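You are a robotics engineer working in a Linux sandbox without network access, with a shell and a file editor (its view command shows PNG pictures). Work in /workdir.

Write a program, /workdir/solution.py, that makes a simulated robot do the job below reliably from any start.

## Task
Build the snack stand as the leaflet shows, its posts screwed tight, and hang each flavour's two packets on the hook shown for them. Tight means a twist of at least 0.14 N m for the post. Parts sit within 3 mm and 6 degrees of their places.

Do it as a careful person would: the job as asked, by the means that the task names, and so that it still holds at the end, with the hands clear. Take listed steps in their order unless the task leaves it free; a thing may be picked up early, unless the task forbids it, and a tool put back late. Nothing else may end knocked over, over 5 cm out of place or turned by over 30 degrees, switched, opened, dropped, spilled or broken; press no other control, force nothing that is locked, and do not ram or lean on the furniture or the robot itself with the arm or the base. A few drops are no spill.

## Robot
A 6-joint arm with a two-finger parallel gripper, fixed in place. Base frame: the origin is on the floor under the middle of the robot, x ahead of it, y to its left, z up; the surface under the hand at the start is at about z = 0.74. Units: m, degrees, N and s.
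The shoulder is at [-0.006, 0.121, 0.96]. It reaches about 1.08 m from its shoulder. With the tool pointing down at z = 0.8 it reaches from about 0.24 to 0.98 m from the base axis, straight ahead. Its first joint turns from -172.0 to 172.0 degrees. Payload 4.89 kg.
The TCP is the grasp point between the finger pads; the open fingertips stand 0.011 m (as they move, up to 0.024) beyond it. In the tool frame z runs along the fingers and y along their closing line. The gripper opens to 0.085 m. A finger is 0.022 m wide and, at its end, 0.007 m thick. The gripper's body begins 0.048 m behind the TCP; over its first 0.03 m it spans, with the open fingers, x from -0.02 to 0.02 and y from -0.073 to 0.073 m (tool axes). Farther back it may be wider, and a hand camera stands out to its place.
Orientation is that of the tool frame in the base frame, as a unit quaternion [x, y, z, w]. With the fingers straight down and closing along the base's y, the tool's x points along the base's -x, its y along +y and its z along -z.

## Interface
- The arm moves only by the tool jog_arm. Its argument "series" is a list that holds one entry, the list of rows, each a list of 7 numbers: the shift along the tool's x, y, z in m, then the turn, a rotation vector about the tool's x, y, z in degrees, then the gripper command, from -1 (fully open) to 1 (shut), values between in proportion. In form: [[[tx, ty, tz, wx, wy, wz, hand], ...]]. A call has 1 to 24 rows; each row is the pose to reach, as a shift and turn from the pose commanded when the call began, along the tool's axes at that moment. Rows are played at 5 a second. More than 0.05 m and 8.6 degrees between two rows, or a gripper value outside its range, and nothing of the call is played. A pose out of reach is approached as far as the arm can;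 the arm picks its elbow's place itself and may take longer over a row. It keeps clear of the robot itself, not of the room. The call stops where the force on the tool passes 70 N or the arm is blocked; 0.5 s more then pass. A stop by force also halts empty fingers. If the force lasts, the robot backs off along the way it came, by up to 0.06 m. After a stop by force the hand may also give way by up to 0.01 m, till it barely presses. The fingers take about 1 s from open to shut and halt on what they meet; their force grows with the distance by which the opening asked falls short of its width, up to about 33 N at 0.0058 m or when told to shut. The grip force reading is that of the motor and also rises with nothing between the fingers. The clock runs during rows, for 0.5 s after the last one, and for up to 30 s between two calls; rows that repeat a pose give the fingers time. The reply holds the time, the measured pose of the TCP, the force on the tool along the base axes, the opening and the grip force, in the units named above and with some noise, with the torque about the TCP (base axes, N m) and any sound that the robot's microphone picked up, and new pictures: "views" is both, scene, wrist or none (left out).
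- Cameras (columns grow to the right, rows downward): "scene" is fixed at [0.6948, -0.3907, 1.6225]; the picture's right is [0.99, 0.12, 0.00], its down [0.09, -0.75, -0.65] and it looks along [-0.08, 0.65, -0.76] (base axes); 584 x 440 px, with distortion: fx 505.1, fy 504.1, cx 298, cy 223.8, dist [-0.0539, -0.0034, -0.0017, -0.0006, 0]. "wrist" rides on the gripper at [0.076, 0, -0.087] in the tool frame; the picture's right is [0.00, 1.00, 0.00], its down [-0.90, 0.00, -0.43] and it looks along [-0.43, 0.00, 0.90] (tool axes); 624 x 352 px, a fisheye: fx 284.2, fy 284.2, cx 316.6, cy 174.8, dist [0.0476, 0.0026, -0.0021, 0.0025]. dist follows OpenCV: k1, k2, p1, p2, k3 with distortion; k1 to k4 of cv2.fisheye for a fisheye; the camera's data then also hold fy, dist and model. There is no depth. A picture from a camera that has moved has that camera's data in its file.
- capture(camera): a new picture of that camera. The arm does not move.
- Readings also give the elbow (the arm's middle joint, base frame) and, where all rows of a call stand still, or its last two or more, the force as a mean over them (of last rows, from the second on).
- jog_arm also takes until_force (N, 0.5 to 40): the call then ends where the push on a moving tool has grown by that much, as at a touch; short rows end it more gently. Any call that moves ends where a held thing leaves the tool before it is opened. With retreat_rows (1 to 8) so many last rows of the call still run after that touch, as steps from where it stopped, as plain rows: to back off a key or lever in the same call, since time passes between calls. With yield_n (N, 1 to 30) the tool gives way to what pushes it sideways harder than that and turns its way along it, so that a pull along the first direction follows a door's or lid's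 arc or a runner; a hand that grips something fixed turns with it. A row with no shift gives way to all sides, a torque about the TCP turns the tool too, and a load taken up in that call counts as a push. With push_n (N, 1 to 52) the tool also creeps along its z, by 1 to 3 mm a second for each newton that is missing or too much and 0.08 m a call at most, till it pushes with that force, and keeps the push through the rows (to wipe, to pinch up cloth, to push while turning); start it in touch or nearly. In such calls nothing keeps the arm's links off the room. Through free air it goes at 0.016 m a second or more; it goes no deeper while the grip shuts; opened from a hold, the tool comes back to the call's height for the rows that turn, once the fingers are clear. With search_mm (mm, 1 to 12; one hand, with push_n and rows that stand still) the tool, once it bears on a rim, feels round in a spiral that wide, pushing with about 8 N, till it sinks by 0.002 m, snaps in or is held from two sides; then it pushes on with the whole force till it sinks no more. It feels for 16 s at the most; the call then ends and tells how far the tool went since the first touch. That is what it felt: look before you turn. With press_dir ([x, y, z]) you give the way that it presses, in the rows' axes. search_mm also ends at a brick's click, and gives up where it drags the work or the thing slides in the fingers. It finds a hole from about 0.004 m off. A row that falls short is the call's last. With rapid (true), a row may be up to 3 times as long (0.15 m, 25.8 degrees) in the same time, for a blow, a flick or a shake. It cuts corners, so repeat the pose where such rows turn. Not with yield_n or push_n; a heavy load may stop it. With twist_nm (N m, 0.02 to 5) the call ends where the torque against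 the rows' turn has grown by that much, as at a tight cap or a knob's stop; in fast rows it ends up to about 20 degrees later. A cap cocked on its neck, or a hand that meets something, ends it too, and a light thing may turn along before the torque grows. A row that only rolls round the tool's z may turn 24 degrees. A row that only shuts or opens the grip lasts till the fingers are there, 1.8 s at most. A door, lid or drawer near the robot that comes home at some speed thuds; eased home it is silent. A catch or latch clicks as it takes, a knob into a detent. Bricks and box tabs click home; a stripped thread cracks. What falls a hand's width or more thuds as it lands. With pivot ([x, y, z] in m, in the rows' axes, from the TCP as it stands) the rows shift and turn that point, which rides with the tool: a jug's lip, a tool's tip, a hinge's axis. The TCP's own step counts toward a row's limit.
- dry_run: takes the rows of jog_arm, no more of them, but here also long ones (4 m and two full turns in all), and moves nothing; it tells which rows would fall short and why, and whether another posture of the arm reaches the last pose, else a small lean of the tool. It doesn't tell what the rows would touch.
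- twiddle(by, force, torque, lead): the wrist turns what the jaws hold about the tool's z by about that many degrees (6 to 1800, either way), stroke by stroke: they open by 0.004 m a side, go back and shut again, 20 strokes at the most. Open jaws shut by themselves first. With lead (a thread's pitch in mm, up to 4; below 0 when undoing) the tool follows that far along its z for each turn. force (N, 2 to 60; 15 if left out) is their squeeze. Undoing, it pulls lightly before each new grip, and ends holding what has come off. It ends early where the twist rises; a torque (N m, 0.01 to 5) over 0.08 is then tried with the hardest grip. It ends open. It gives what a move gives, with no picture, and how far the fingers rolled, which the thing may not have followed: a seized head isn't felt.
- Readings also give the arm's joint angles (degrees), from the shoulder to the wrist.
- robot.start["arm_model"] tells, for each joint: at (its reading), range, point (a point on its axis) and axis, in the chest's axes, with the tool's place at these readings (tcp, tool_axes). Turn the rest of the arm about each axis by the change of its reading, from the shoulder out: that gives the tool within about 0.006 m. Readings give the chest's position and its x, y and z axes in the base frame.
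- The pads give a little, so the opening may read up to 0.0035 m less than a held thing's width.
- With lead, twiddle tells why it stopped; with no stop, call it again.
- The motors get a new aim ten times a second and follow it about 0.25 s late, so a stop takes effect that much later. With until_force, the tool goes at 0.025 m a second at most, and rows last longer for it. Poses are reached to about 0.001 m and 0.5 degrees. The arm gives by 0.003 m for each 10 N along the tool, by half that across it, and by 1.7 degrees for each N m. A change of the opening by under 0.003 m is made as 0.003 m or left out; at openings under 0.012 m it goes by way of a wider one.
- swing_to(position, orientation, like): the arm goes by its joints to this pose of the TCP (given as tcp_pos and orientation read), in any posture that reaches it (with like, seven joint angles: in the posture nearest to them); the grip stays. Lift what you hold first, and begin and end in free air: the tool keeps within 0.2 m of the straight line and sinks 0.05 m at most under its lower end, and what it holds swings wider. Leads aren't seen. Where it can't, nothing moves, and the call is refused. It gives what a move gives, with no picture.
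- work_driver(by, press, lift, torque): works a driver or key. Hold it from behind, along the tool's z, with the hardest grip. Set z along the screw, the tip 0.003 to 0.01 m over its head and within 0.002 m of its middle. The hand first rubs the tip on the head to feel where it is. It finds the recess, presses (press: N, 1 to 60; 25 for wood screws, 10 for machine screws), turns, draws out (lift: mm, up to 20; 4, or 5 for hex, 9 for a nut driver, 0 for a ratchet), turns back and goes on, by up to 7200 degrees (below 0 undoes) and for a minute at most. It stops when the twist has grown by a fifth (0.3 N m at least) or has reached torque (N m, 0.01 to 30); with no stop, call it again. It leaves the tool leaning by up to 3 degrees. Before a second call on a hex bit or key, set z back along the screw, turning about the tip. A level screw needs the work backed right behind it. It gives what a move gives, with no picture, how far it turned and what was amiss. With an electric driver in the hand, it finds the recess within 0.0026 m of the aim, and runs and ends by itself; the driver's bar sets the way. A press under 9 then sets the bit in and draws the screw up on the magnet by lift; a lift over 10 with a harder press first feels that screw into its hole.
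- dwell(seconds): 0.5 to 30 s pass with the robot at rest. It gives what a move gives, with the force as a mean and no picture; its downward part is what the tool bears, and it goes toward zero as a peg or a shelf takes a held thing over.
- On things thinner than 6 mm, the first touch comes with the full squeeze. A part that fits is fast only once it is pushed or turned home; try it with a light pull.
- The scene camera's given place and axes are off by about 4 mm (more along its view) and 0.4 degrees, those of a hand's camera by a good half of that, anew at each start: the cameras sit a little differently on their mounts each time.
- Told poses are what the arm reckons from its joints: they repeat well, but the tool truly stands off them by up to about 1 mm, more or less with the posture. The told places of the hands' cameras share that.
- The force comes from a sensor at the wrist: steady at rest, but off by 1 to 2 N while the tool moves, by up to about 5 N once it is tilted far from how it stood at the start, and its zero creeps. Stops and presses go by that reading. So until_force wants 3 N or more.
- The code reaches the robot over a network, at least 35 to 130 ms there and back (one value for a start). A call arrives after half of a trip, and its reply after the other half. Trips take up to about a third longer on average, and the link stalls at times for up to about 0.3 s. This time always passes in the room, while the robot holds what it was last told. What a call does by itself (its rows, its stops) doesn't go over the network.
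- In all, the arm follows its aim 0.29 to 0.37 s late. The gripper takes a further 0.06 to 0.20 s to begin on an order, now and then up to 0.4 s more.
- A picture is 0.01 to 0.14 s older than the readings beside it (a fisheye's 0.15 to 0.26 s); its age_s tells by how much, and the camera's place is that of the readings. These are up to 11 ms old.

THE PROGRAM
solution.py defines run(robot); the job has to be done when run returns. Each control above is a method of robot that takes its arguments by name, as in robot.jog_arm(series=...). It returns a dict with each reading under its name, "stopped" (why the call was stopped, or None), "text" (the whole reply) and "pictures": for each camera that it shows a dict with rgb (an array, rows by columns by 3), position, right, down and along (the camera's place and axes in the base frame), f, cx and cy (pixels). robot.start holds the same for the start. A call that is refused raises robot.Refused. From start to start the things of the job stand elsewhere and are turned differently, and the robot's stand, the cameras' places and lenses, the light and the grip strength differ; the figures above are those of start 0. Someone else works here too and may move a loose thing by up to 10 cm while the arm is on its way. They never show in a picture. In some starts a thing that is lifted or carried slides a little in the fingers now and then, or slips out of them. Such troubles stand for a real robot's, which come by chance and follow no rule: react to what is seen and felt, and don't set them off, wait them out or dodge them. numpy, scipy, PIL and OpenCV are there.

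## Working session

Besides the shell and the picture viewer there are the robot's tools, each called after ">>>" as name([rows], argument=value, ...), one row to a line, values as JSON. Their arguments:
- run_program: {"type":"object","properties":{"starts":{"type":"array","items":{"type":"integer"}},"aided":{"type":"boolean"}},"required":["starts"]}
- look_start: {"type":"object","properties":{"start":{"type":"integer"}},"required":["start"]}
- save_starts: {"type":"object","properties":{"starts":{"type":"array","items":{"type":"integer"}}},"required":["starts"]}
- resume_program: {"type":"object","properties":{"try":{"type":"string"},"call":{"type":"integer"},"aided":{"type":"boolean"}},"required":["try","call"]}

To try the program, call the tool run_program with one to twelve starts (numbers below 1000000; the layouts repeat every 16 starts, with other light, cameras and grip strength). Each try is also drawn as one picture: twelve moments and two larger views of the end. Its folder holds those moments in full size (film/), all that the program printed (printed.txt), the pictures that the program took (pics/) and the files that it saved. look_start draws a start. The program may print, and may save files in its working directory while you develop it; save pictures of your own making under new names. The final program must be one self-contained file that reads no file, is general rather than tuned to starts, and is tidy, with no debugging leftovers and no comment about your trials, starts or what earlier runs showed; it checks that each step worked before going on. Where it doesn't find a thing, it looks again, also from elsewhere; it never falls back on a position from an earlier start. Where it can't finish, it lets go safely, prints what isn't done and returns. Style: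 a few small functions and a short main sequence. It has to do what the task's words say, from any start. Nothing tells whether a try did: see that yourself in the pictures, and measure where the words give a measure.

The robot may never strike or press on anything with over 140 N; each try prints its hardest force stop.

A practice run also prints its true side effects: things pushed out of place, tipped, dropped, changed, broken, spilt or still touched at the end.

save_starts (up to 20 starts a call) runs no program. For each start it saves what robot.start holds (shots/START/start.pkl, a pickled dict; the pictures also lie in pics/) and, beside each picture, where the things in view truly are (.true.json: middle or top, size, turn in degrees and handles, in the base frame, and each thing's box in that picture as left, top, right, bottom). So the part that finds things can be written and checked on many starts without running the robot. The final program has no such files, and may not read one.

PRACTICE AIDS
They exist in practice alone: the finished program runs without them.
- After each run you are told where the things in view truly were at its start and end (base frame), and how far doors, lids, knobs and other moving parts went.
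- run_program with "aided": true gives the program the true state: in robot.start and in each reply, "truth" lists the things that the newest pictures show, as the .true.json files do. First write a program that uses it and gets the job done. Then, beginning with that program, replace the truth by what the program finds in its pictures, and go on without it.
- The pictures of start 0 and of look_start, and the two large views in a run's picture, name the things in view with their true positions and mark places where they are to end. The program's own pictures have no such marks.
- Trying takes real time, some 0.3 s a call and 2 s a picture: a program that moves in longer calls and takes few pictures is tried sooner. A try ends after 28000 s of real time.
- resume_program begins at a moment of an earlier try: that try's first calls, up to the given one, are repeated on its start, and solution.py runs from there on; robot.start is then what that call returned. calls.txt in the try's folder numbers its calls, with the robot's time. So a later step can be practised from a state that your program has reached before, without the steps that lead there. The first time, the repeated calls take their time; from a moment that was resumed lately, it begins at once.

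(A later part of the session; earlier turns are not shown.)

```bash
cd /workdir; cat src/d_search.py src/e_arm.py
```

```text
# ---------------------------------------------------------------- searching

def around(half_x, half_y, z, count=4):
    xs, ys = np.linspace(-half_x, half_x, count + 2)[1:-1], np.linspace(-half_y, half_y, count + 2)[1:-1]
    return grid((-half_x, half_x), ys, z) + grid(xs, (-half_y, half_y), z)


def packet_probes(colour):
    return [(colour, 3, grid((-24, -12, 12, 24), 0, (84, 102))), (colour, 2, grid((-23, 23), 0, (33, 66))),
            ("white", 1, grid((-20, -10, 0, 10, 20), 0, 48)),
            ("not " + colour, 3, grid((-37, 37), 0, (66, 102)) + grid((-20, 0, 20), 0, 118))]


# Spots on and beside each thing, as (colour, weight, points), that tell it from others.
PROBES = {
    "foot": [("red", 2, around(129, 57, 8)), ("not red", 2, around(142, 69, 8)),
             ("white", 1, grid(range(-50, 51, 10), -45, 8))],
    "post": [("black", 3, around(7, 7, 122, 2)), ("not black", 2, around(22, 22, 122, 2)),
             ("wire", 2, grid(0, 0, (50, 75, 100, 140, 150, 160)))],
    "rail": [("red", 1, grid(np.linspace(-123, 123, 12), 0, 12)),
             ("not red", 1, grid((-90, -30, 30, 90), (-16, 16), 12) + grid((-135, 135), 0, 12))],
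    "hook": [("wire", 2, grid((-5, 5), 0, (0, -12, 12))), ("wire", 3, grid(0, range(-75, -10, 10), -11)),
             ("not wire", 3, grid((-18, 18), 0, (-8, 12)) + grid((-10, 10), (-70, -50, -30), -11)
              + grid(0, (-70, -50, -30), (-21, -1)) + [(0, 16, 0), (0, -94, -5)])],
    "sign": [("yellow", 1, grid(np.linspace(-123, 123, 8), 0, (26, 68)) + grid(ENDS, 0, 10)),
             ("not yellow", 1, grid((-136, 136), 0, 68) + grid((-90, -30, 30, 90), 0, 86))],
    "hook board": [("wood", 1, around(129, 119, 10)), ("not wood", 1, around(142, 132, 10))],
    "packet board": [("wood", 1, around(119, 104, 10)), ("not wood", 1, around(132, 117, 10))],
    "leaflet": [("red", 2, sheet((-135, 0, 85, 135, 185), [25])), ("red", 1, sheet((-135, 0, 135), [112])),
                ("white", 2, sheet((-190, -80, -55, 55), (25, 112)))],
    **{colour: packet_probes(colour) for colour in FLAVOURS},
}

# How each thing usually stands or lies, above a point of the table.
RESTS = {
    **dict.fromkeys(FIXTURES + ("foot",), [shift()]),
    **dict.fromkeys(("post", "rail", "sign"), [shift(z=10)]),
    **dict.fromkeys(FLAVOURS, [shift(z=5), shift(0, -54, 12) @ turn("x", -90)]),
    "hook": [shift(z=40) @ turn("x", 2)],
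}


class Chart:
    """Colours over a square of the table, level by level, as the views agree on them past the screens."""

    CELL = 3 * MM

    def __init__(self, views, centre, half, screens=()):
        self.views, self.levels, self.size = views, {}, int(2 * half / self.CELL)
        self.origin = np.array([centre[0] - half, centre[1] - half, TABLE])
        self.areas = [view.area_past(screens) for view in views]

    def level(self, colour, height):
        if (colour, height) not in self.levels:
            steps = np.arange(0, self.size + 2, 3) * self.CELL
            points = self.origin + np.stack(np.broadcast_arrays(steps[:, None], steps, height * MM), -1)
            fine = np.stack(np.meshgrid(*[np.arange(self.size) / 3] * 2), -1)
            total, seen = 0.0, 0.3
            for view, area in zip(self.views, self.areas):
                pixels = sample(view.project(points).astype(np.float32), fine)
                clear = sample(area, pixels) / 255
                total, seen = total + clear * sample(view.map(colour), pixels), seen + clear
            self.levels[colour, height] = (total / seen).astype(np.uint8)
        return self.levels[colour, height]


def agreement(kind, means):
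    """The score for the mean fit, 0 to 255, of each group of a thing's probes."""
    weights = [weight for _, weight, _ in PROBES[kind]]
    return np.prod([(0.05 + mean / 268) ** (weight / sum(weights)) for mean, weight in zip(means, weights)], axis=0)


def rested(chart, kind, rest):
    """Sets a resting thing on each cell of its colour, turned every way; gives the best scores and poses."""
    groups = [(colour, carry(rest, np.array(points) * MM)) for colour, _, points in PROBES[kind]]
    anchor = groups[0][1][0] * (1, 1, 0)
    extent = max(np.linalg.norm((points - anchor)[:, :2], axis=1).max() for _, points in groups)
    border = int(extent / chart.CELL) + 2
    levels = [[np.pad(chart.level(colour, 2 * round(z / MM / 2)), border) for z in points[:, 2]]
              for colour, points in groups]
    cells, width = np.flatnonzero(cv2.dilate(levels[0][0], np.ones((3, 3))) > 70), chart.size + 2 * border
    best, yaws = np.zeros((2, len(cells)))
    for yaw in np.linspace(0, 360, int(extent * 900), endpoint=False):
        means, spin = [], turn("z", yaw)[:2, :3].T / chart.CELL
        for maps, (_, points) in zip(levels, groups):
            offsets = ((points - anchor) @ spin).round().astype(int) @ (width, 1)
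            hits = sum(level.take(cells + offset).astype(np.uint16) for level, offset in zip(maps, offsets))
            means.append(hits / np.float32(len(maps)))
        score = agreement(kind, means)
        yaws[score > best] = yaw
        best = np.maximum(best, score)
    places = chart.origin + np.c_[cells // width - border, cells % width - border, 0 * cells] * chart.CELL
    return [(best[i], pose(places[i]) @ turn("z", yaws[i]) @ pose(-anchor) @ rest)
            for i in np.argsort(-best)[:1500] if best[i] > 0.35]


def tumbled(chart, kind, throws=100000, kept=400, steps=24):
    """Throws a thing at random on the cells of its colour and betters the best throws; gives scores and poses."""
    random, heights = np.random.default_rng(0), range(0, 210, round(chart.CELL / MM))
    solids = [np.stack([chart.level(colour, z) for z in heights], -1) for colour, _, _ in PROBES[kind]]
    probes = [np.array(points) * MM / chart.CELL for _, _, points in PROBES[kind]]
    middle, cells = probes[0].mean(0), np.argwhere(solids[0] > 90)
    corners = ConvexHull(Thing(kind, pose()).skin() / chart.CELL - middle)
    corners = corners.points[np.unique((corners.points @ random.normal(size=(3, 40))).argmax(0))]
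    if not len(cells):
        return []

    def scores(places, turns):
        turns = turns.as_matrix()
        spots = (np.moveaxis(places[:, :, None] + turns @ (points - middle).T, 1, 0) for points in probes)
        means = [map_coordinates(*pair, order=1, mode="nearest").mean(1) for pair in zip(solids, spots)]
        lowest = (places[:, 2:] + turns[:, 2] @ corners.T).min(1) * chart.CELL / MM
        return agreement(kind, means) * np.interp(lowest, (-9, -2, 12, 36, 180), (0.3, 1, 1, 0.9, 0.7))

    odds = (solids[0][tuple(cells.T)] / 255) ** 4 / (1 + (cells[:, 2] / 15) ** 2)
    turns = Rotation.from_quat(random.normal(size=(throws, 4)))
    places = random.choice(cells, throws, p=odds / odds.sum()) - turns.apply(random.choice(probes[0] - middle, throws))
    best = np.argsort(-scores(places, turns))[:kept]
    for size in np.geomspace(2, 0.4, 12):
        jolts = random.normal(size=(kept * steps, 6)) * np.tile(np.linspace(0, size, steps), kept)[:, None]
        places = places[best.repeat(steps)] + jolts[:, :3]
        turns = Rotation.from_rotvec(jolts[:, 3:] / 8) * turns[best.repeat(steps)]
        score = scores(places, turns)
        best = score.reshape(kept, steps).argmax(1) + steps * np.arange(kept)
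    return [(score[i], pose(chart.origin + (places[i] - turns[i].apply(middle)) * chart.CELL, turns[i].as_matrix()))
            for i in best]


def guesses(chart, kind, anyhow=False):
    """The likeliest distinct poses of such a thing, at its usual rest or lying anyhow, best first."""
    found = tumbled(chart, kind) if anyhow else [match for rest in RESTS[kind] for match in rested(chart, kind, rest)]
    marks = np.concatenate([part.corners[:1] for part in SHAPES[kind]])
    taken = np.zeros((0, *marks.shape))
    for score, where in sorted(found, key=lambda match: -match[0]):
        spots = carry(where, marks)
        if len(taken) < 100 and (np.linalg.norm(taken - spots, axis=2).max(1) > 20 * MM).all():
            taken = np.r_[taken, [spots]]
            yield score, Thing(kind, where)


LEVEL, LOOSE = (10, 10, 0, 0, 0, 10), (6, 6, 6, 12, 12, 12)
SURE, LIKELY, GONE = 0.7, 0.45, 0.35  # shares of an outline


def overlaps(thing, others):
    skin, below = thing.skin(), () if thing.kind in FIXTURES else FLAT
    return any((other.distances(skin) < 2).mean() > 0.2 for other in others if other.kind not in below)


def fit(thing, views, scene, spreads):
    """Settles a guess on its outline and tells the share found."""
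    measure([thing], views, scene, spreads)
    share = measure([thing], views, scene, spreads, reaches=(3, 2))
    if thing.kind not in FIXTURES + FLAT:
        thing.set_on_table()
    return np.nan_to_num(share)


def best_of(trials, count, known):
    """Up to count things that are apart from the known ones and each other, out of (merit, thing) pairs."""
    found = []
    for _, thing in sorted(trials, key=lambda trial: -trial[0]):
        if len(found) < count and not overlaps(thing, known + found):
            found.append(thing)
    return found


def find(kind, count, chart, known):
    """Up to count things of a kind, at their usual rest, that are none of the known ones."""
    spreads = (10, 10, 5, 5, 5, 10) if kind in FLAVOURS else LEVEL if kind in FIXTURES + FLAT else (10, 10, 3, 1, 1, 10)
    found, fair = [], []
    fresh = ((score, thing) for score, thing in guesses(chart, kind) if not overlaps(thing, known + found)
             and (kind not in FIXTURES or angle(thing.pose[:3, 1], thing.point() * (1, 1, 0)) < 90))
    for score, thing in itertools.islice(fresh, 6 + 2 * count):
        share = thing.share = fit(thing, chart.views, known + found, spreads)
        if share > SURE and kind not in BOARDS and not overlaps(thing, known + found):
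            found.append(thing)
        elif share > LIKELY:
            fair.append((share + score, thing))
        if len(found) == count:
            break
    return found + best_of(fair, count - len(found), known + found)


# Slim things, whose roll about their length a chart hardly tells: that axis, a point on it, and their sides.
SLIM = {"hook": ("y", (0, -40, -11), 4), "rail": ("x", (0, 0, 10), 4), "post": ("z", (0, 0, 0), 1)}


def rolls(thing):
    """A slim thing with each of its sides turned up."""
    if thing.kind not in SLIM:
        return [thing]
    axis, point, sides = SLIM[thing.kind]
    poses = [thing.pose @ shift(*point) @ turn(axis, degrees) @ inverse(shift(*point)) for degrees in range(360)]
    first = np.argmax([where[2, 0 if axis == "z" else 2] for where in poses])
    return [Thing(thing.kind, poses[(first + 90 * side) % 360]) for side in range(sides)]


def find_anyhow(kind, count, chart, known):
    """Up to count things of a kind that may have fallen and are none of the known ones."""
    trials, scene = [], [thing for thing in known if thing.kind != "foot"]
    for anyhow in (False, True):
        fresh = (guess for guess in guesses(chart, kind, anyhow) if not overlaps(guess[1], known))
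        for score, guess in itertools.islice(fresh, 2 + 2 * count + 4 * anyhow):
            for thing in rolls(guess):
                thing.share = fit(thing, chart.views, scene, LOOSE)
                if thing.share > LIKELY:
                    trials.append((thing.share + score / 2, thing))
    return best_of(trials, count, known)


# ---------------------------------------------------------------- the arm

DOWN = turn("y", 180)
SHOULDER = np.array([0.06, 0.0, 0.96])
STRETCH, ROLL, STEEP = 0.812, 168, -0.45  # limits of the arm's length, the wrist's roll, the tool's upward part
WIDE = 85


class Posture:
    """How the arm stands for a pose of the tool."""

    def __init__(self, tool):
        outer = tool[:3, 3] - 0.2422 * tool[:3, 2]
        x, y, _ = outer - SHOULDER
        swing = np.arctan2(y, x) - np.arcsin(0.134 / max(np.hypot(x, y), 0.134))
        self.side = np.array([-np.sin(swing), np.cos(swing), 0])
        link = unit(cross(tool[:3, 2], self.side))
        self.wrist = np.array([outer, outer - 0.1 * link, outer - 0.1 * link - 0.134 * self.side])
        self.stretch = np.linalg.norm(self.wrist[2] - SHOULDER)
        self.roll = np.degrees(np.arctan2(link @ tool[:3, 1], -link @ tool[:3, 0]))
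        self.strain = abs(self.roll) / 1000 + 4 * (1 + tool[2, 2]) ** 2
        self.possible = bool(0.25 < self.stretch < STRETCH and abs(self.roll) < ROLL
                             and abs(tool[:3, 2] @ self.side) < 0.87 and tool[2, 2] < STEEP)


def rolled(tool, roll):
    return tool @ turn("z", roll - Posture(tool).roll)


def lifted(tool, load, height):
    """The pose raised till the load's points are at that height, leaning outward where the arm is too short."""
    points = carry(tool, load)
    pivot, side = pose(points[points[:, 2].argmin()]), Posture(tool).side
    for lean in range(45):
        high = pivot @ twist([0, 0, 0, *(-lean * side)]) @ inverse(pivot) @ tool
        high[2, 3] += max(height - carry(high, load)[:, 2].min(), 0)
        if Posture(high).stretch < STRETCH:
            break
    return high


def ascent(tool, load, height):
    """Poses straight up from this one till the load is at that height."""
    lowest = carry(tool, load)[:, 2].min()
    levels = np.linspace(lowest, height, max(int((height - lowest) / 0.04) + 2, 0))
    return [tool] + [lifted(tool, load, level) for level in levels[1:]]


def crossing(start, end):
    """Poses from one place to another that keep the wrist's roll within its range."""
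    ends = np.array([[*tool[:3, 3], *tool[:3, 2], Posture(tool).roll] for tool in (start, end)])
    change = ends[1] - ends[0]
    turning = np.hypot(abs(change[6]) + abs(bearing(start[:3, 3]) - bearing(end[:3, 3])), angle(*ends[:, 3:6]))
    for values in np.linspace(*ends, int(max(np.linalg.norm(change[:3]) / 0.042, turning / 6)) + 2):
        z = unit(values[3:6])
        y = unit(cross(z, (1, 0, 0)))
        yield rolled(pose(values[:3], np.c_[cross(y, z), y, z]), values[6])


TOUCHED, LOOSENED = "as much as was asked", "left the tool"  # words in the reasons for a stop


class Arm:
    """Moves the robot and keeps track of the pose and opening that it was told."""

    def __init__(self, robot):
        self.robot, self.reply, self.opening = robot, robot.start, WIDE
        self.aim = self.tool
        self.carried = None  # the width of what is being carried

    @property
    def tool(self):
        return tool_pose(self.reply)

    @property
    def width(self):
        return self.reply["gripper_width"] / MM

    def grips(self, width):
        """Whether the fingers press on something that wide."""
        return max(width - 6, width / 2) < self.width < width + 2 and self.reply["gripper_force"] > 0.8

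    def jog(self, poses, views="none", **guard):
        """One call; gives the reason if it ended early."""
        steps = [untwist(inverse(self.aim) @ tool) for tool in poses]
        rows = [[*map(float, step * (MM, MM, MM, 1, 1, 1)), 1 - 2 * self.opening / WIDE] for step in steps]
        self.reply = self.robot.jog_arm(series=[rows], views=views, **guard)
        stopped = self.reply["stopped"] or ""
        self.aim = self.tool if stopped or "push_n" in guard else poses[-1]
        if self.carried and not self.grips(self.carried):
            raise Trouble("the thing has slipped out of the fingers")
        return stopped

    def follow(self, poses, stride=45, **guard):
        """Goes through the poses in strides of so many millimetres; tells whether a touch ended it."""
        rows = []
        for start, end in zip([self.aim, *poses], poses):
            step = untwist(inverse(start) @ end)
            effort = max(np.linalg.norm(step[:3]) / stride, np.linalg.norm(step[3:]) / 6.5)
            rows += [start @ twist(step * share) for share in np.linspace(0, 1, int(effort + 1.999))[1:]]
        for first in range(0, len(rows), 22):
            stopped = self.jog(rows[first:first + 22], **guard)
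            if TOUCHED in stopped:
                return True
            if LOOSENED in stopped and self.carried:
                gaps = [np.linalg.norm(untwist(inverse(self.aim) @ row)) for row in rows[first:first + 22]]
                return self.follow(rows[first + np.argmin(gaps) + 1:], stride, **guard)
            if stopped:
                raise Trouble(stopped)
        return False

    def settle(self, tool):
        """Goes to a pose nearby and allows for what the readings show to be left."""
        self.follow([tool], stride=15)
        self.jog([tool] * 2)
        self.aim = self.aim @ twist(untwist(inverse(self.aim) @ self.tool) * 0.7)

    def rub(self, sweep):
        """Slides to and fro by a vector while pressing lightly."""
        shares = np.interp(np.arange(1, 25), (0, 6, 18, 24), (0, 1, -1, 0))
        self.jog([pose(share * sweep) @ self.aim for share in shares], push_n=4, yield_n=4)

    def grip(self, opening):
        self.opening, self.carried = opening, None
        for _ in range(4):
            if not self.jog([self.aim] * 3):
                break

    def picture(self):
        self.jog([self.aim] * 2, views="wrist")
        return self.reply

    def tighten(self):
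        """Screws down what is between the fingers; tells whether it came tight."""
        self.reply = self.robot.twiddle(by=1800, lead=1.25, torque=0.2, force=20)
        self.aim, self.opening = self.tool, round(self.width)
        return "rose to the torque" in self.reply["text"]
```

```bash
cd /workdir; cat src/f_plan.py src/g_bench.py
```

```text
# ---------------------------------------------------------------- planning

# The camera, the housing opposite it and the wrist, in the tool's frame.
BULK = [box(None, (30, 97), (-16, 16), (-122, -76)), box(None, (-58, -30), (-25, 25), (-135, -74)),
        rod(None, (0, 0, -72), (0, 0, -300), 84)]
MARGINS = {"leaflet": 20, "foot": 0.5, "hook board": 0.5, "packet board": 0.5}


@lru_cache(None)
def hand_corners(opening):
    return np.concatenate([part.corners for part in hand_parts(opening) + BULK])


class Grasp:
    """A way to hold a thing: the fingertips go bite millimetres past a point on it, turned and tilted."""

    def __init__(self, kind, point, yaw, tilt, width, bite, cost):
        self.kind, self.width, self.cost = kind, width, cost
        self.closing = width - 5.5 if kind in FLAVOURS and width > 6 else 0
        self.opening, self.release = width + (10 if width > 50 else 16), max(width + 8, 14)
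        tip = fingertip(self.closing or width)
        self.tool = shift(*point) @ turn("z", yaw) @ turn("y", tilt) @ DOWN @ shift(z=bite - tip)

    @cached_property
    def back(self):
        """The step back along the fingers that takes them clear of the thing."""
        points = Thing(self.kind, inverse(self.tool)).skin() / MM
        return shift(z=points[abs(points[:, 0]) < 14, 2].min() - fingertip(self.opening) - 14)

    @cached_property
    def clean(self):
        """Whether the hand touches the thing only with its pads."""
        thing, parts = Thing(self.kind, inverse(self.tool)), hand_parts(self.width + 2) + BULK
        hand = Thing("hand", pose(), parts)
        return min(hand.distances(thing.skin()).min(), thing.distances(hand_corners(self.width + 2)).min()) > 0.3


def packet_grasps(kind):
    from_top = [Grasp(kind, (0, y, 96), yaw, tilt, 58, 8, abs(tilt) / 10 + abs(y) / 10)
                for y, yaw, tilt in grid((0, -3, 3), (90, 270), (0, -15, 15, -30, 30, -45, 45))]
    by_seal = [Grasp(kind, (0, 0, 98), yaw, tilt, 2, 8, 10 + abs(tilt) / 10)
               for yaw, tilt in grid((0, 180), (0, -20, 20, -40, 40))]
    from_face = []
    leans = (-70, -50, -40, -25, 0, 20, 30, 40, 50, 60, 70)
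    for z, yaw, side, lean, depth in grid((12, 28, 45, 62, 76), (90, 270), (-1, 1), leans, (7, 4)):
        sine, cosine = np.sin(np.radians(lean)), np.cos(np.radians(lean))
        bite = (depth - 11 * abs(sine)) / cosine  # the pads' leading corners go that deep past the middle
        point = (0, 0, z + bite * sine - 11 * cosine * np.sign(lean))
        from_face.append(Grasp(kind, point, yaw, side * (90 - lean), 58, bite, 12 - depth + abs(z - 45) / 15))
    return from_top + by_seal + from_face


# For things that have fallen over: (points, yaws, tilts, width, bites). These only serve to set them up again.
ROUGH, ALL_ROUND = 20, range(-165, 181, 15)
PINCHES = {
    "post": [([(0, 0, 122)], range(0, 360, 30), (-90, -55, -45, 45, 55, 90), 25, (3, 5, 9))],
    "hook": [(grid(0, 0, (10, 14)), (0, 180), range(-90, 91, 15), 5, (-2, -0.5, 2, 4, 7)),
             (grid(0, (0, -3), (-6, 0)), (90, 270), ALL_ROUND, 18, (-2, 1, 4, 7))],
    **dict.fromkeys(FLAVOURS, [(grid((-12, 12), 0, 32), (0, 180), ALL_ROUND, 17, (6, 12))]),
}


@lru_cache(None)
def grasps(kind):
    rough = [Grasp(kind, point, yaw, tilt, width, bite, ROUGH + (12 - bite) / 3)
             for points, yaws, tilts, width, bites in PINCHES.get(kind, ()) for point in points
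             for yaw, tilt, bite in grid(yaws, tilts, bites)]
    if kind == "post":
        usual = [Grasp(kind, (0, 0, 122), yaw, tilt, 25, 13, abs(tilt) / 10)
                 for yaw, tilt in grid(range(0, 360, 30), (0, -10, 10, -20, 20, -30, 30, -45, 45))]
    elif kind == "hook":
        usual = [Grasp(kind, (0, 0, 10), yaw, tilt, 18 if yaw % 180 else 5, 4, abs(tilt) / 10 + yaw % 180 / 60)
                 for yaw, tilt in grid((0, 90, 180, 270), (0, -15, 15))]
    elif kind in ("rail", "sign"):
        height, width, bite = (10, 6, 5) if kind == "rail" else (58, 4, 12)
        usual = [Grasp(kind, (x if yaw else -x, 0, height), yaw, tilt, width, bite, abs(tilt) / 10 + (50 - x) / 25)
                 for x, yaw, tilt in grid((50, 0, -50), (0, 180), (0, -15, 15, -30, 30))]
    else:
        usual = packet_grasps(kind)
    return usual + [grasp for grasp in rough if grasp.clean]


class Goal:
    """Where a thing is to go: its poses on the way in, from a look at a distance to its rest, on a base."""

    def __init__(self, way, base=None, seat=None, cost=0):
        self.way, self.base, self.seat, self.cost = way, base, seat, cost

    def poses(self):
        return [self.base.pose @ step for step in self.way] if self.base else self.way


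class Room:
    """Tells where the hand and the wrist may go among the things."""

    def __init__(self, stand, others, ceiling):
        self.stand, self.others, self.things, self.ceiling = stand, others, stand + others, ceiling
        self.margins = [-1 if thing.kind in FLAVOURS and thing in stand else MARGINS.get(thing.kind, 1.5)
                        for thing in self.things]
        self.skins = [thing.skin() for thing in self.things]
        self.bounds = [(skin.min(0) - 0.06, skin.max(0) + 0.06) for skin in self.skins]

    def allows(self, tool, opening, apart_from=None):
        posture, corners = Posture(tool), carry(tool, hand_corners(opening))
        wrist = np.r_[posture.wrist, (posture.wrist[1:] + posture.wrist[:-1]) / 2]
        if not posture.possible or corners[:, 2].min() < TABLE or wrist[:, 2].min() < TABLE + 0.07:
            return False
        hand, both = Thing("hand", tool, hand_parts(opening) + BULK), np.r_[corners, wrist]
        for thing, margin, skin, (low, high) in zip(self.things, self.margins, self.skins, self.bounds):
            if thing is not apart_from and (both.max(0) > low).all() and (both.min(0) < high).all():
                gaps = (hand.distances(skin).min(), thing.distances(corners).min(),
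                        np.linalg.norm(skin[:, None] - wrist, axis=2).min() / MM - 60)
                if min(gaps) < margin:
                    return False
        return True

    def allows_leaving(self, tool, grasp, opening, apart_from=None):
        """Whether the open hand can draw back from this pose and rise."""
        way = [tool, tool @ twist(untwist(grasp.back) / 2), tool @ grasp.back]
        return (all(self.allows(step, opening, apart_from) for step in way)
                and all(self.allows(step, opening, apart_from)
                        for step in ascent(way[-1], hand_corners(opening), self.ceiling)[1:]))

    def allows_taking(self, thing, grasp):
        tool, closed = thing.pose @ grasp.tool, round(grasp.closing or grasp.width)
        return (all(self.allows(shift(z=z) @ tool, closed, thing) for z in (0, 30))
                and self.allows_leaving(tool, grasp, grasp.opening))

    def allows_putting(self, thing, grasp, goal, held):
        """held is the tool's pose in the thing's frame."""
        tools = [step @ held for step in goal.poses()]
        swept = np.concatenate([Thing(thing.kind, step).skin() for step in goal.poses()[:2]])
        return (all(Posture(tool).possible for tool in tools)
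                and all(other.distances(swept).min() > 3 for other in self.others if other is not thing)
                and all(self.allows(tool, round(grasp.closing or grasp.width), thing) for tool in tools[::-1])
                and self.allows_leaving(tools[-1], grasp, grasp.release, thing))

    def allows_righting(self, thing, goal):
        """Whether a thing laid down there could next be taken so as to be stood up."""
        laid = Thing(thing.kind, goal.poses()[-1])
        room = Room(self.stand, [laid if other is thing else other for other in self.others], self.ceiling)
        return any(grasp.tool[2, 2] < -0.6 and room.allows_taking(laid, grasp) for grasp in grasps(thing.kind))

    def plan(self, choices):
        """The cheapest thing, grasp and goal that work together, out of (thing, goals) pairs."""
        options = []
        for thing, goals in choices:
            ends = [(goal, goal.poses()[-1]) for goal in goals]
            for grasp in grasps(thing.kind):
                taking = Posture(thing.pose @ grasp.tool)
                for goal, end in ends if taking.possible else ():
                    if end[2] @ grasp.tool[:, 2] < STEEP and not (goal.seat and grasp.cost >= ROUGH):
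                        putting = Posture(end @ grasp.tool)
                        strain = taking.strain + putting.strain + abs(taking.roll - putting.roll) / 1000
                        options += [(grasp.cost + goal.cost + strain, thing, grasp, goal)] * putting.possible
        allows_taking, allows_righting = lru_cache(None)(self.allows_taking), lru_cache(None)(self.allows_righting)
        for _, thing, grasp, goal in sorted(options, key=lambda option: option[0]):
            if (allows_taking(thing, grasp) and self.allows_putting(thing, grasp, goal, grasp.tool)
                    and (goal.poses()[-1][2, 2] > 0.9 or allows_righting(thing, goal))):
                return thing, grasp, goal
        return None


# ---------------------------------------------------------------- keeping track of the things

COUNTS = {**dict.fromkeys(FIXTURES, 1), "post": 2, "rail": 1, "sign": 1, "hook": 3, **dict.fromkeys(FLAVOURS, 2)}
# Where the camera looks from, as (yaw, pitch, distance): on a tour, round a place, and close to one thing.
TOUR = {"hook board": [(-20, 0, 0.37), (40, -10, 0.35)],
        "foot": [(110, 0, 0.36), (10, 20, 0.4), (0, -15, 0.33), (-110, 0, 0.36)],
        "packet board": [(-90, 0, 0.42), (-30, 10, 0.42), (30, 0, 0.42), (90, 0, 0.42)]}
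ROUND = [(-100, 0, 0.38), (-45, 15, 0.38), (0, -15, 0.38), (45, 15, 0.38), (100, 0, 0.38)]
CLOSE = [(120, 5, 0.26), (40, 10, 0.26), (0, -20, 0.23), (-40, 10, 0.26), (-120, 5, 0.26)]
# How things may be set down on the table, as (cost, pose): upright, or lying on the way there.
PARKED = {
    **dict.fromkeys(("post", "rail", "sign"), [(0, shift())]),
    "hook": [(0, shift(z=19.7) @ turn("x", 7)), (10, shift(z=6.5) @ turn("x", -90)),
             (10, shift(z=9) @ turn("y", 90)), (10, shift(z=9) @ turn("y", -90))],
    **dict.fromkeys(FLAVOURS, [(0, shift()), (10, shift(0, -54, 8.5) @ turn("x", -90)),
                               (10, shift(0, 54, 8.5) @ turn("x", 90))]),
}


class Bench:
    """The things on the table as last seen, and the hand that moves among them."""

    def __init__(self, robot):
        self.arm, self.lens = Arm(robot), Lens()
        self.stand, self.others = [], []  # the stand begins with its foot
        self.table = None  # a chart of the whole table
        self.target = None  # the thing that the hand went for last
        self.grasp = self.hold = None  # hold is the tool's pose in the target's frame while it is held

    @property
    def things(self):
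        return self.stand + self.others

    def missing(self):
        counts = {kind: count - sum(thing.kind == kind for thing in self.things) for kind, count in COUNTS.items()}
        return {kind: count for kind, count in counts.items() if count > 0}

    def forget(self, thing):
        self.others = [other for other in self.others if other is not thing]

    def ceiling(self):
        """The height above which everything but the leaflet is cleared."""
        return TABLE + (0.26 if any(thing.kind == "sign" for thing in self.stand) else 0.205)

    def room(self, *more):
        return Room(self.stand, self.others + list(more), self.ceiling())

    def load(self):
        """Points of the hand and of what it holds, in the tool's frame."""
        held = [carry(inverse(self.hold), part.corners) for part in self.target.parts] if self.arm.carried else []
        return np.concatenate([hand_corners(self.arm.opening), *held])

    def rise(self):
        self.arm.follow(ascent(self.arm.aim, self.load(), self.ceiling()), stride=30)

    def travel(self, tool, opening=None, descend=True):
        """Goes up, across above everything, and down to the pose."""
        self.rise()
        self.arm.opening = opening or self.arm.opening
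        load, height = self.load(), self.ceiling()
        down = ascent(lifted(tool, load, 0), load, height)[::-1]
        self.arm.follow([lifted(step, load, height) for step in crossing(self.arm.aim, down[0])])
        if descend:
            self.arm.follow(down, stride=30)

    def look(self):
        return View(self.arm.picture(), self.lens)

    def view(self, point, yaw, pitch, distance, room=None):
        """A picture of a point, taken toward the bearing yaw; from below the ceiling only where a room allows it."""
        tool = turn("z", yaw) @ DOWN @ turn("y", -pitch)
        tool[:3, 3] = point - tool[:3, :3] @ (np.array([-0.43, 0, 0.903]) * distance + (0.076, 0, -0.087))
        tool = lifted(rolled(tool, np.clip(Posture(tool).roll, -150, 150)), hand_corners(WIDE), TABLE + 0.13)
        way = ascent(tool, hand_corners(WIDE), self.ceiling())
        self.travel(tool, WIDE, descend=room and all(room.allows(step, WIDE) for step in way))
        return self.look()

    def views(self, point, stations, turned=0, room=None):
        return [self.view(point, bearing(point) + yaw + turned, *rest, room) for yaw, *rest in stations]

    def tour(self, turned=0):
        return [view for kind, stations in TOUR.items() for thing in self.things if thing.kind == kind
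                for view in self.views(thing.point(z=25), stations, turned)]

    def chart(self, views, centre, half):
        return Chart(views, centre, half, [thing for thing in self.things if thing.kind not in FLAT])

    def survey(self):
        """Finds the foot and the boards from high up, then everything from nearer by."""
        views = []
        for bearings in ((60, 20, -20), (-60, 0, 40, 100)):
            views += [self.view(carry(turn("z", yaw), np.array([0.75, 0, TABLE])), yaw, 5, 0.58) for yaw in bearings]
            self.lens.balance(views)
            chart = Chart(views, (0.3, 0), 1.0)
            self.stand = find("foot", 1, chart, [])
            self.others = [thing for kind in BOARDS for thing in find(kind, 1, chart, self.stand)]
            if len(self.things) == 3:
                break
        if not self.stand:
            raise Trouble("the foot is nowhere to be seen")
        views = self.tour()
        self.lens.balance(views)
        calibrate(self.lens, self.stand[0], views)
        self.others, self.table = [], Chart(views, self.stand[0].point(), 0.62)
        for kind, count in COUNTS.items():
            self.others += find(kind, count, self.table, self.things)
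        self.locate_stand(self.table)
        if self.missing():
            self.search(self.chart(views, self.stand[0].point(), 0.62))

    def search(self, chart):
        """Looks closely at what in a chart may be the missing things, and adopts the likeliest."""
        for kind, count in self.missing().items():
            if kind in FIXTURES:
                self.others += find(kind, count, Chart(chart.views, self.stand[0].point(), 0.7), self.things)
                continue
            trials = []
            for guess in find_anyhow(kind, count + 2, chart, self.things):
                if sum(share > SURE for share, _ in trials) < count:
                    views = self.views(guess.centre(), CLOSE, room=self.room(guess))
                    near = self.chart(views, guess.centre(), np.ptp(guess.skin(), axis=0).max() / 2 + 0.06)
                    known = self.things + [thing for share, thing in trials if share > SURE]
                    trials += [(thing.share, thing) for thing in find_anyhow(kind, 1, near, known)]
            self.others += best_of(trials, count, self.things)

    def locate_stand(self, chart):
        """Sets the stand, with all that is on it, where and which way round it fits best."""
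        relative = [inverse(self.stand[0].pose) @ thing.pose for thing in self.stand]
        feet, trials = self.stand[:1] + [foot for _, foot in itertools.islice(guesses(chart, "foot"), 1)], []
        for foot, yaw in itertools.product(feet, (0, 180)):
            place = foot.pose @ turn("z", yaw)
            group = [Thing(thing.kind, place @ local) for thing, local in zip(self.stand, relative)]
            trials.append((np.nan_to_num(measure(group, chart.views, self.others, LEVEL)), group))
        share, group = max(trials, key=lambda trial: trial[0])
        if share < GONE:
            raise Trouble("the stand is nowhere to be seen")
        for thing, twin in zip(self.stand, group):
            thing.pose = twin.pose

    def is_gone(self, thing, views):
        """Whether the views should show the thing where it was, and do not; follows it if it was only nudged."""
        scene, twin = [other for other in self.things[1:] if other is not thing], Thing(thing.kind, thing.pose)
        share = measure([Thing(thing.kind, thing.pose)], views, scene, (1, 1, 1, 1, 1, 1), reaches=(3, 2))
        if fit(twin, views, scene, LEVEL if thing.kind in FIXTURES else LOOSE) > max(share + 0.1, 0.6):
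            thing.pose = twin.pose
            return False
        return share < GONE

    def review(self, place=None, turned=0):
        """Looks round a place, or over the whole table, for whatever is no longer where it was."""
        if place is None:
            centre, half, views = self.stand[0].point(), 0.62, self.tour(turned + 35)
        else:
            centre, half = np.r_[place[:2], TABLE + 0.02], 0.3
            views = self.views(centre, ROUND, turned)
        if np.linalg.norm(self.stand[0].point() - centre) < 0.25:
            self.locate_stand(Chart(views, self.stand[0].point(), 0.3))
        self.others = [thing for thing in self.others if not self.is_gone(thing, views)]
        self.search(self.chart(views, centre, half))

    def parkings(self, thing, shunned=()):
        """Goals on the bare table, well within reach and away from the stand and the shunned things."""
        chart = self.table
        bare = (cv2.blur(chart.level("table", 0), (5, 5)) > 130).astype(np.uint8)
        for other in self.things:
            if other is not thing:
                cells = cv2.convexHull(((other.skin() - chart.origin)[:, 1::-1] / chart.CELL).astype(np.int32))
                cv2.fillConvexPoly(bare, cells, 0)
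                cv2.polylines(bare, [cells], True, 0, 40 if other.kind == "foot" or other in shunned else 1)
        gaps = cv2.distanceTransform(bare, cv2.DIST_L2, 5) * chart.CELL
        spots = chart.origin + np.argwhere(gaps[::6, ::6, None] > 0.03) * 6 * chart.CELL
        spots = spots[abs(np.linalg.norm(spots[:, :2], axis=1) - 0.66) < 0.17]
        goals = []
        for (cost, rest), yaw in itertools.product(PARKED[thing.kind], range(0, 360, 30)):
            turned = turn("z", yaw) @ rest
            cells = (spots[:, None] + Thing(thing.kind, turned).skin()[::7] - chart.origin)[..., :2] / chart.CELL
            room = gaps[tuple(np.clip(cells.astype(int), 0, chart.size - 1).T)].min(0)
            costs = np.linalg.norm(spots - self.stand[0].point(), axis=1) - 10 * np.minimum(room, 0.05) + 0.5
            goals += [Goal([pose(spots[i] + z * MM * UP) @ turned for z in (50, 8, 0)], cost=cost + costs[i])
                      for i in np.argsort(costs)[:37:12] if room[i] > 0.02]
        return goals
```

```bash
cd /workdir; cat src/h_hand.py src/i_job.py; cat dev/shim.py
```

```text
# ---------------------------------------------------------------- handling

NUDGES = [(0, 0), (0, 1), (0, -1), (1.5, 0), (-1.5, 0), (1.5, 2), (-1.5, -2), (-1.5, 2), (1.5, -2)]
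# How far from its place a thing may be, in millimetres, and yet be on its way in rather than caught.
SLACK = {"post": 5.5, "rail": 10, "sign": 9, "hook": 8.5, **dict.fromkeys(FLAVOURS, 10)}


def reach_for(bench, thing, grasp):
    """Brings the open fingers round a thing, after seeing that it is still there."""
    arm, mounted = bench.arm, thing in bench.stand
    bench.target, bench.grasp = thing, grasp
    bench.travel(thing.pose @ grasp.tool @ grasp.back, grasp.opening)
    group, spreads = (bench.stand, LEVEL) if mounted else ([thing], (8, 8, 0.3, 0.5, 0.5, 8))
    before = thing.pose
    if not measure(group, [bench.look()], bench.things[1:], spreads) > (GONE / 2 if thing.share > SURE else GONE):
        thing.pose = thing.pose if mounted else before
        bench.forget(thing)
        raise Trouble(f"the {thing.kind} is not where it was")
    thing.set_on_table()
    tool = thing.pose @ grasp.tool
    arm.settle(tool @ grasp.back)
    if arm.follow([tool], stride=4, until_force=4):
        if np.linalg.norm((arm.tool - tool)[:3, 3]) > 2 * MM:
            let_go(bench, grasp.opening)
            raise Trouble(f"the fingers met something at the {thing.kind}")
        arm.follow([shift(z=1.5) @ arm.aim])


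def let_go(bench, opening):
    """Opens the fingers and draws them back."""
    bench.hold = None
    bench.arm.grip(opening)
    bench.arm.follow([bench.arm.aim @ bench.grasp.back], stride=10)


def take(bench, thing, grasp):
    arm = bench.arm
    reach_for(bench, thing, grasp)
    x, _, z = carry(inverse(thing.pose @ grasp.tool), arm.tool[:3, 3]) / MM
    arm.grip(grasp.closing)
    if not arm.grips(grasp.width):
        let_go(bench, grasp.opening)
        bench.forget(thing)
        raise Trouble(f"the fingers did not close on the {thing.kind}")
    bench.hold, thing.share = grasp.tool @ shift(x, 0, z), 0
    if arm.follow([shift(z=30) @ arm.aim], stride=4, until_force=15):
        raise Trouble(f"the {thing.kind} is caught")
    arm.carried = grasp.width


def measure_held(bench, view):
    """Sees how far the thing has slid down between the pads, and how far it has swung."""
    thing, tool, soft = bench.target, view.hand.pose, bench.target.kind in FLAVOURS
    frame = tool @ turn("y", np.degrees(np.arctan2(-tool[2, 0], -tool[2, 2]))) @ shift(z=15)
    spreads = (2, 0.3, 4, 0.5, 8, 2) if soft else (0.3, 0.3, 3, 0.3, 1 if bench.grasp.cost >= ROUGH else 0.2, 0.1)
    scene, trials = [other for other in bench.things if other is not thing], []
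    for slide, swing in grid((0, 4), (0, -15, 15) if soft else 0):
        twin = Thing(thing.kind, frame @ shift(z=slide) @ turn("y", swing) @ inverse(frame) @ tool @ inverse(bench.hold))
        share = np.nan_to_num(measure([twin], [view], scene, spreads, frame))
        trials.append((share - slide / 60 - abs(swing) / 250, twin.pose))
    share, where = max(trials, key=lambda trial: trial[0])
    if share > GONE / 2:
        bench.hold = inverse(where) @ tool
    thing.pose = tool @ inverse(bench.hold)


def take_aim(bench, goal):
    """Measures the held thing and its goal in one picture."""
    view = bench.look()
    measure_held(bench, view)
    if goal.base and measure(bench.stand, [view], bench.things, (3, 3, 0, 0, 0, 1)) < GONE:
        raise Trouble("the stand is not where it was")
    if goal.base and goal.base.kind == "hook":
        measure([goal.base], [view], bench.things, (0.5, 0.3, 0.3, 0.5, 0.3, 3), goal.base.pose)


def shortfall(bench, goal):
    """How far the held thing is from its rest, in millimetres along the goal's axes."""
    return carry(inverse(goal.poses()[-1]), (bench.arm.tool @ inverse(bench.hold))[:3, 3]) / MM


def touch_down(bench, goal):
    bench.arm.follow([shift(z=-4 - shortfall(bench, goal)[2]) @ bench.arm.aim], stride=2.5, until_force=4)


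def saddle(bench, goal):
    """Rubs a hook across the rail till its legs slip over, then along it till it drops between the pips."""
    along, across, _ = goal.poses()[-1][:3, :3].T * MM
    for sweep, height in [(2.5 * across, SLACK["hook"])] * 3 + [(4 * along, 2)]:
        if height < shortfall(bench, goal)[2] < (30 if height > 2 else SLACK["hook"]):
            bench.arm.rub(sweep)
            touch_down(bench, goal)


def put(bench, goal):
    """Feels the held thing into its place, trying again a little aside if it catches, and lets go."""
    arm, thing = bench.arm, bench.target
    bench.travel(goal.poses()[0] @ bench.hold)
    for nudge in NUDGES:
        take_aim(bench, goal)
        way = [step @ shift(*nudge) @ bench.hold for step in goal.poses()]
        arm.settle(way[1])
        hanging = goal.seat and thing.kind in FLAVOURS
        arm.follow(way[2:] if hanging else [shift(z=-4) @ way[-1]], stride=2.5, until_force=4)
        if not goal.seat:
            break
        if thing.kind == "hook":
            saddle(bench, goal)
        measure_held(bench, bench.look())
        error = carry(inverse(goal.poses()[-1]), thing.point(z=93 * hanging)) / MM - (0, 0, 93 * hanging)
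        if np.linalg.norm(error) < SLACK[thing.kind] and shortfall(bench, goal)[2] < SLACK[thing.kind]:
            break
        arm.follow(way[-2::-1] if hanging and error[1] > -30 else way[1::-1], stride=6)
    else:
        raise Trouble(f"the {thing.kind} does not go in")
    thing.pose = goal.poses()[-1]
    let_go(bench, bench.grasp.release)


def set_down(bench):
    """Lowers whatever is in the fingers till it bears, and lets go."""
    arm = bench.arm
    arm.grip(bench.grasp.closing)
    if arm.grips(max(arm.width, 2)):
        depth = carry(arm.aim, hand_corners(round(arm.width)))[:, 2].min() - TABLE
        with contextlib.suppress(Trouble):
            arm.follow([pose(-depth * UP) @ arm.aim], stride=4, until_force=3)
    bench.target.pose = arm.tool @ inverse(bench.hold)
    bench.forget(bench.target)
    let_go(bench, bench.grasp.opening)


def empty_hand(bench):
    """Parks what is still safely held, or else lets go where the hand is."""
    arm, thing = bench.arm, bench.target
    if arm.carried and arm.grips(arm.carried):
        room, goals = bench.room(), sorted(bench.parkings(thing), key=lambda goal: goal.cost)
        goal = next((goal for goal in goals if room.allows_putting(thing, bench.grasp, goal, bench.hold)), None)
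        if goal:
            put(bench, goal)
    if bench.hold is not None:
        set_down(bench)


def attempt(bench, action, *arguments):
    """Runs an action; after trouble it empties the hand and looks round."""
    try:
        return action(bench, *arguments)
    except Trouble as trouble:
        print("Looking again:", trouble)
    places = []
    for _ in range(3):
        places.insert(0, bench.target.centre() if bench.hold is None else bench.arm.tool[:3, 3])
        with contextlib.suppress(Trouble):
            empty_hand(bench)
            return bench.review(places[0])
    raise Trouble("the table cannot be made out any more")


# ---------------------------------------------------------------- the stand

class Seat:
    """A place on the stand. The way in is a list of offsets from it; on is the seat that carries it."""

    def __init__(self, name, kind, place, way, on=None):
        self.name, self.kind, self.place, self.way, self.on = name, kind, place, way, on
        self.thing, self.done = None, False

    def base(self, bench):
        return self.on.thing if self.on else bench.stand[0]

    def goals(self, bench):
        yaws = {"post": range(0, 360, 30), "hook": [0]}.get(self.kind, (0, 180))
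        return [Goal([self.place @ shift(0, y, z) @ turn("z", yaw) for y, z in self.way], self.base(bench), self)
                for yaw in yaws]


def leaflet_steps():
    """The seats, step by step as the leaflet shows them."""
    def above(*heights):
        return [(0, height) for height in heights]

    posts = [[Seat(f"{side} post", "post", shift(x, 37.5, 9), above(45, 17, 5))]
             for side, x in zip(("left", "right"), ENDS)]
    rail = Seat("rail", "rail", shift(0, 37.5, 139), above(55, 41, 0))
    hooks = [Seat(f"hook for the {colour} packets", "hook", shift(x, 37.5, 159), above(40, 26, 0))
             for colour, x in zip(FLAVOURS, SEATS)]
    rounds = [[Seat(f"{which} {colour} packet", colour, shift(0, -out, -107.5),
                    [(out - 110, 7), (out - 92, 7), (out - 80, 6.5), (out - 68, 3.5), (0, 3.5), (0, 1)], hook)
               for colour, hook in zip(FLAVOURS, hooks)] for which, out in (("first", 22), ("second", 46))]
    sign = Seat("sign", "sign", shift(0, 37.5, 159), above(35, 21, 0))
    return [*posts, [rail], hooks, *rounds, [sign]]


# For each kind: the height of the point to look at, and how far (mm) and skew (degrees) it may sit.
CHECKS = {"post": (110, 3, 5), "rail": (0, 2.5, 4), "hook": (0, 2.8, 8), "sign": (30, 2.5, 4),
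          **dict.fromkeys(FLAVOURS, (80, 18, 15))}


def inspect(bench, seat, thing, raised=0):
    """Sees from two sides whether the thing sits in the seat."""
    height, far, skew = CHECKS[thing.kind]
    facing = bearing(bench.stand[0].pose[:3, 1])
    views = [bench.view(thing.point(z=height), facing + side, 10, 0.25) for side in (-45, 45)]
    measure(bench.stand, views, bench.things, (3, 3, 0, 0, 0, 1))
    share = measure([thing], views, bench.things, (4, 4, 4, 4, 4, 0 if thing.kind == "post" else 4))
    wanted = seat.base(bench).pose @ seat.place @ shift(z=raised)
    wanted = wanted if wanted[:3, 0] @ thing.pose[:3, 0] > 0 else wanted @ turn("z", 180)
    if not (share > GONE and np.linalg.norm((thing.pose - wanted)[:3, 3]) < far * MM
            and angle(wanted[:3, 2], thing.pose[:3, 2]) < skew):
        raise Trouble(f"the {seat.name} is not in its place")
    if thing.kind in ("post", "rail", "sign"):
        thing.pose = wanted


def move(bench, thing, grasp, goal):
    take(bench, thing, grasp)
    put(bench, goal)
    if goal.seat:
        inspect(bench, goal.seat, thing, 5 if thing.kind == "post" else 0)
        bench.forget(thing)
        bench.stand.append(thing)
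        goal.seat.thing, goal.seat.done = thing, thing.kind != "post"


def screw_tight(bench, seat):
    post, room = seat.thing, bench.room()
    upright = [grasp for grasp in grasps("post") if grasp.cost == 0 and room.allows_taking(post, grasp)]
    if not upright:
        raise Trouble(f"the {seat.name} is out of reach")
    reach_for(bench, post, min(upright, key=lambda grasp: abs(Posture(post.pose @ grasp.tool).roll + 40)))
    tight = any(bench.arm.tighten() for _ in range(5))
    let_go(bench, bench.grasp.opening)
    if not tight:
        raise Trouble(f"the {seat.name} does not come tight")
    post.pose = post.pose @ shift(z=-5)
    inspect(bench, seat, post)
    seat.done = True


def neighbours(bench, things, reach):
    """The loose things that lie within so many millimetres of these, the nearest first."""
    gaps = {other: min((thing.distances(other.skin()).min() for thing in things), default=reach)
            for other in bench.others if other.kind in PARKED and other not in things}
    return sorted((other for other in gaps if gaps[other] < reach), key=gaps.get)


def clear_foot(bench):
    """Stands the packets that lie on or against the foot on the bare table."""
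    for _ in range(8):
        litter = [thing for thing in neighbours(bench, bench.stand[:1], 20) if thing.kind in FLAVOURS]
        plan = bench.room().plan([(thing, bench.parkings(thing)) for thing in litter])
        if not plan:
            return
        attempt(bench, move, *plan)


def choose(bench, seats):
    """The next move toward filling the seats: straight there, by way of the table, or clearing a neighbour."""
    room = bench.room()
    choices = [(thing, seat.goals(bench)) for seat in seats for thing in bench.others if thing.kind == seat.kind]
    wanted = list(dict.fromkeys(thing for thing, _ in choices))
    plan = room.plan(choices) or room.plan([(thing, bench.parkings(thing)) for thing in wanted])
    for other in neighbours(bench, wanted + bench.stand[:1], 45) if wanted else ():
        plan = plan or room.plan([(other, bench.parkings(other, wanted))])
    return plan


def fill(bench, seats):
    """Does one step of the leaflet; tells whether it is done."""
    searches = 0
    for _ in range(6 * len(seats) + 6):
        empty = [seat for seat in seats if not seat.done]
        if not empty:
            return True
        if empty[0].thing:
            attempt(bench, screw_tight, empty[0])
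        elif plan := choose(bench, empty):
            attempt(bench, move, *plan)
        elif (searches := searches + 1) < 4:
            attempt(bench, Bench.review, None, 40 * searches - 40)
    return all(seat.done for seat in seats)


def run(robot):
    bench, steps = Bench(robot), leaflet_steps()
    try:
        bench.survey()
        clear_foot(bench)
        for seats in steps:
            if not fill(bench, seats):
                break
        bench.rise()
    except (Trouble, robot.Refused) as trouble:
        print("Stopped:", trouble)
    left = [seat.name for seats in steps for seat in seats if not seat.done]
    print("Not done: " + ", ".join(left) if left else "The stand is built and filled.")


# ================================================================ DEV SHIM (never in the final file)
import sys as _sys, time as _time, pickle as _pickle, traceback as _tb, os as _os
_sys.path.insert(0, '/workdir/dev')
import data as _data
np.set_printoptions(suppress=True, linewidth=220, precision=2)
_G = globals(); _S = dict(n=0, t=0, truth=[], known={}, records=[], log=None, replies={}, last=None)

def log(*a):
    print(f"[{_S['n']:3d} {_S['t']:4.0f}s cpu{_time.process_time():4.0f}]", *a, file=_S['log'], flush=True)

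class _Robot:
    def __init__(s, robot): s._r = robot; s.start = robot.start; s.Refused = robot.Refused
    def __getattr__(s, name):
        def call(**kw):
            r = getattr(s._r, name)(**kw); _S['n'] += 1; _S['t'] = r['time_s']; r['n'] = _S['n']; _S['last'] = r
            if r.get('pictures'):
                _S['replies'][_S['n']] = {k: r[k] for k in ('tcp_pos', 'orientation', 'gripper_width', 'gripper_force', 'time_s')}
                if r.get('truth'):
                    _S['replies'][_S['n']]['truth'] = r['truth']
            if r['stopped'] or name == 'twiddle' or 'sound' in r['text'] or 'heard' in r['text']:
                skip = ('joint angles', 'elbow', 'joints allow', 'chest', 'truth', 'pictures', 'orientation', 'time_s')
                log('  ', name, '|', ' | '.join(l[:150] for l in r['text'].split('\n') if not l.startswith(skip)))
            return r
        return call

def _truth_error(thing, view):
    T = _S['replies'].get(view.n, {}).get('truth')
    if not T: return ''
    e = _data.nearest(_G, thing, [_data.from_truth(_G, t) for t in T if t['name'] in _data.KIND])
    return f'err {e[2]} {e[1]:.1f}deg' if e[1] < 999 else ''

_view_init = View.__init__
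def _vi(self, reply, lens): _view_init(self, reply, lens); self.n = reply.get('n', 0)
View.__init__ = _vi

_measure = measure
def measure(group, views, scene, spreads, frame=None, reaches=(6, 4, 2, 2)):
    before = group[0].pose; f = pose(group[0].centre()) if frame is None else frame
    share = _measure(group, views, scene, spreads, frame, reaches)
    who = _sys._getframe(1).f_code.co_name
    if who == 'measure_held': return share
    if who != 'fit' or reaches == (3, 2) and _sys._getframe(2).f_code.co_name == 'find':
        step = untwist(inverse(f) @ group[0].pose @ inverse(before) @ f)
        log(f'    {who} {group[0].kind}x{len(group)} v{[v.n for v in views] if len(views) < 4 else len(views)} share {share:.2f} step {step}', _truth_error(group[0], views[-1]), group[0].centre().round(3).tolist() if who == 'fit' else '')
    if who not in ('fit', 'is_gone'):
        _S['records'].append(dict(who=who, views=[v.n for v in views], seat=views[0].lens.seat, grey=views[0].lens.grey, share=share, before=before, spreads=spreads,
                                  group=[(t.kind, t.pose) for t in group], scene=[(t.kind, t.pose) for t in scene if t not in group]))
    return share

def _wrap(owner, name, text, after=None):
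    old = owner[name] if isinstance(owner, dict) else getattr(owner, name)
    def new(*a, **k):
        if text: log(name, text(*a, **k))
        r = old(*a, **k)
        if after: after(r, *a, **k)
        return r
    owner.__setitem__(name, new) if isinstance(owner, dict) else setattr(owner, name, new)

def _about(t): return f'{t.kind}@{t.centre().round(3).tolist()} up{angle(t.pose[:3, 2], UP):.0f}'
_wrap(_G, 'take', lambda b, t, g: f'{_about(t)} cost {g.cost:.1f} lean {angle(-UP, (t.pose @ g.tool)[:3, 2]):.0f} roll {Posture(t.pose @ g.tool).roll:.0f}',
      lambda r, b, t, g: log('   lifted width', b.arm.width, 'force', b.arm.reply['gripper_force'], b.arm.reply['contact_force']))
_wrap(_G, 'put', lambda b, g: f'{g.seat.name if g.seat else "park"} {g.poses()[-1][:3, 3].round(3).tolist()} up{angle(g.poses()[-1][:3, 2], UP):.0f} lean {angle(-UP, (g.poses()[-1] @ b.hold)[:3, 2]):.0f}')
_wrap(_G, 'empty_hand', lambda b: f'carried {b.arm.carried} hold {b.hold is not None}')
_wrap(_G, 'set_down', lambda b: '')
_wrap(Bench, 'review', lambda b, *a: str(a))
_wrap(_G, 'touch_down', None, lambda r, b, g: log('    touch_down', shortfall(b, g)))
_wrap(_G, 'saddle', lambda b, g: str(shortfall(b, g)))
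_wrap(_G, 'find_anyhow', None, lambda r, k, n, c, kn: log('   find_anyhow', k, n, [v.n for v in c.views], [f'{_about(t)} {t.share:.2f} {_truth2(t, c.views)}' for t in r]))
def _truth2(thing, views):
    T = [t for v in views for t in _S['replies'].get(v.n, {}).get('truth', []) if _data.KIND.get(t['name']) == thing.kind]
    c = carry(thing.pose, np.array(_data.CENTRE[thing.kind]) * MM)
    t = min(T, key=lambda t: np.linalg.norm(c - t['centre']), default=None)
    return f"d{((c - t['centre']) / MM).round()} t{t['tilt']}" if t else ''
def print(*a, _p=print, **k):
    if 'file' not in k: log('PRINT', *a)
    _p(*a, **k)
_wrap(_G, 'screw_tight', lambda b, s: s.name)
_wrap(Bench, 'search', lambda b, c: str(b.missing()), lambda r, b, c: log('   still missing', b.missing()))
_wrap(_G, 'calibrate', None, lambda r, lens, *a: log('seat', untwist(lens.seat), 'grey', lens.grey))
_mh = measure_held
def measure_held(b, view):
    before = b.hold; _mh(b, view); t = b.target
    log(f'    held {t.kind} v{view.n} step(tool)', untwist(inverse(b.hold) @ before), 'share %.2f' % _measure([Thing(t.kind, t.pose)], [view], [o for o in b.things if o is not t], (.1,) * 6, None, (2,)), _truth_error(t, view), _truth2(t, [view]))
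    _S['records'].append(dict(who='held', views=[view.n], seat=view.lens.seat, grey=view.lens.grey, before=view.hand.pose @ inverse(before), group=[(t.kind, t.pose)], scene=[(o.kind, o.pose) for o in b.things if o is not t]))
_settle = Arm.settle
def _st(self, tool):
    n = _S['n']; _settle(self, tool); e = untwist(inverse(tool) @ self.tool); abs(e).max() > 1 and log('    settle left', e)
Arm.settle = _st

_run = run
def run(robot):
    _S['log'] = open('log.txt', 'w')
    try: _run(_Robot(robot))
    except Exception: log(_tb.format_exc()); print(_tb.format_exc()[-600:])
    finally:
        log('end'); _pickle.dump((_S['records'], _S['replies']), open('records.pkl', 'wb'))
        print('calls', _S['n'], 'cpu', round(_time.process_time()))
```

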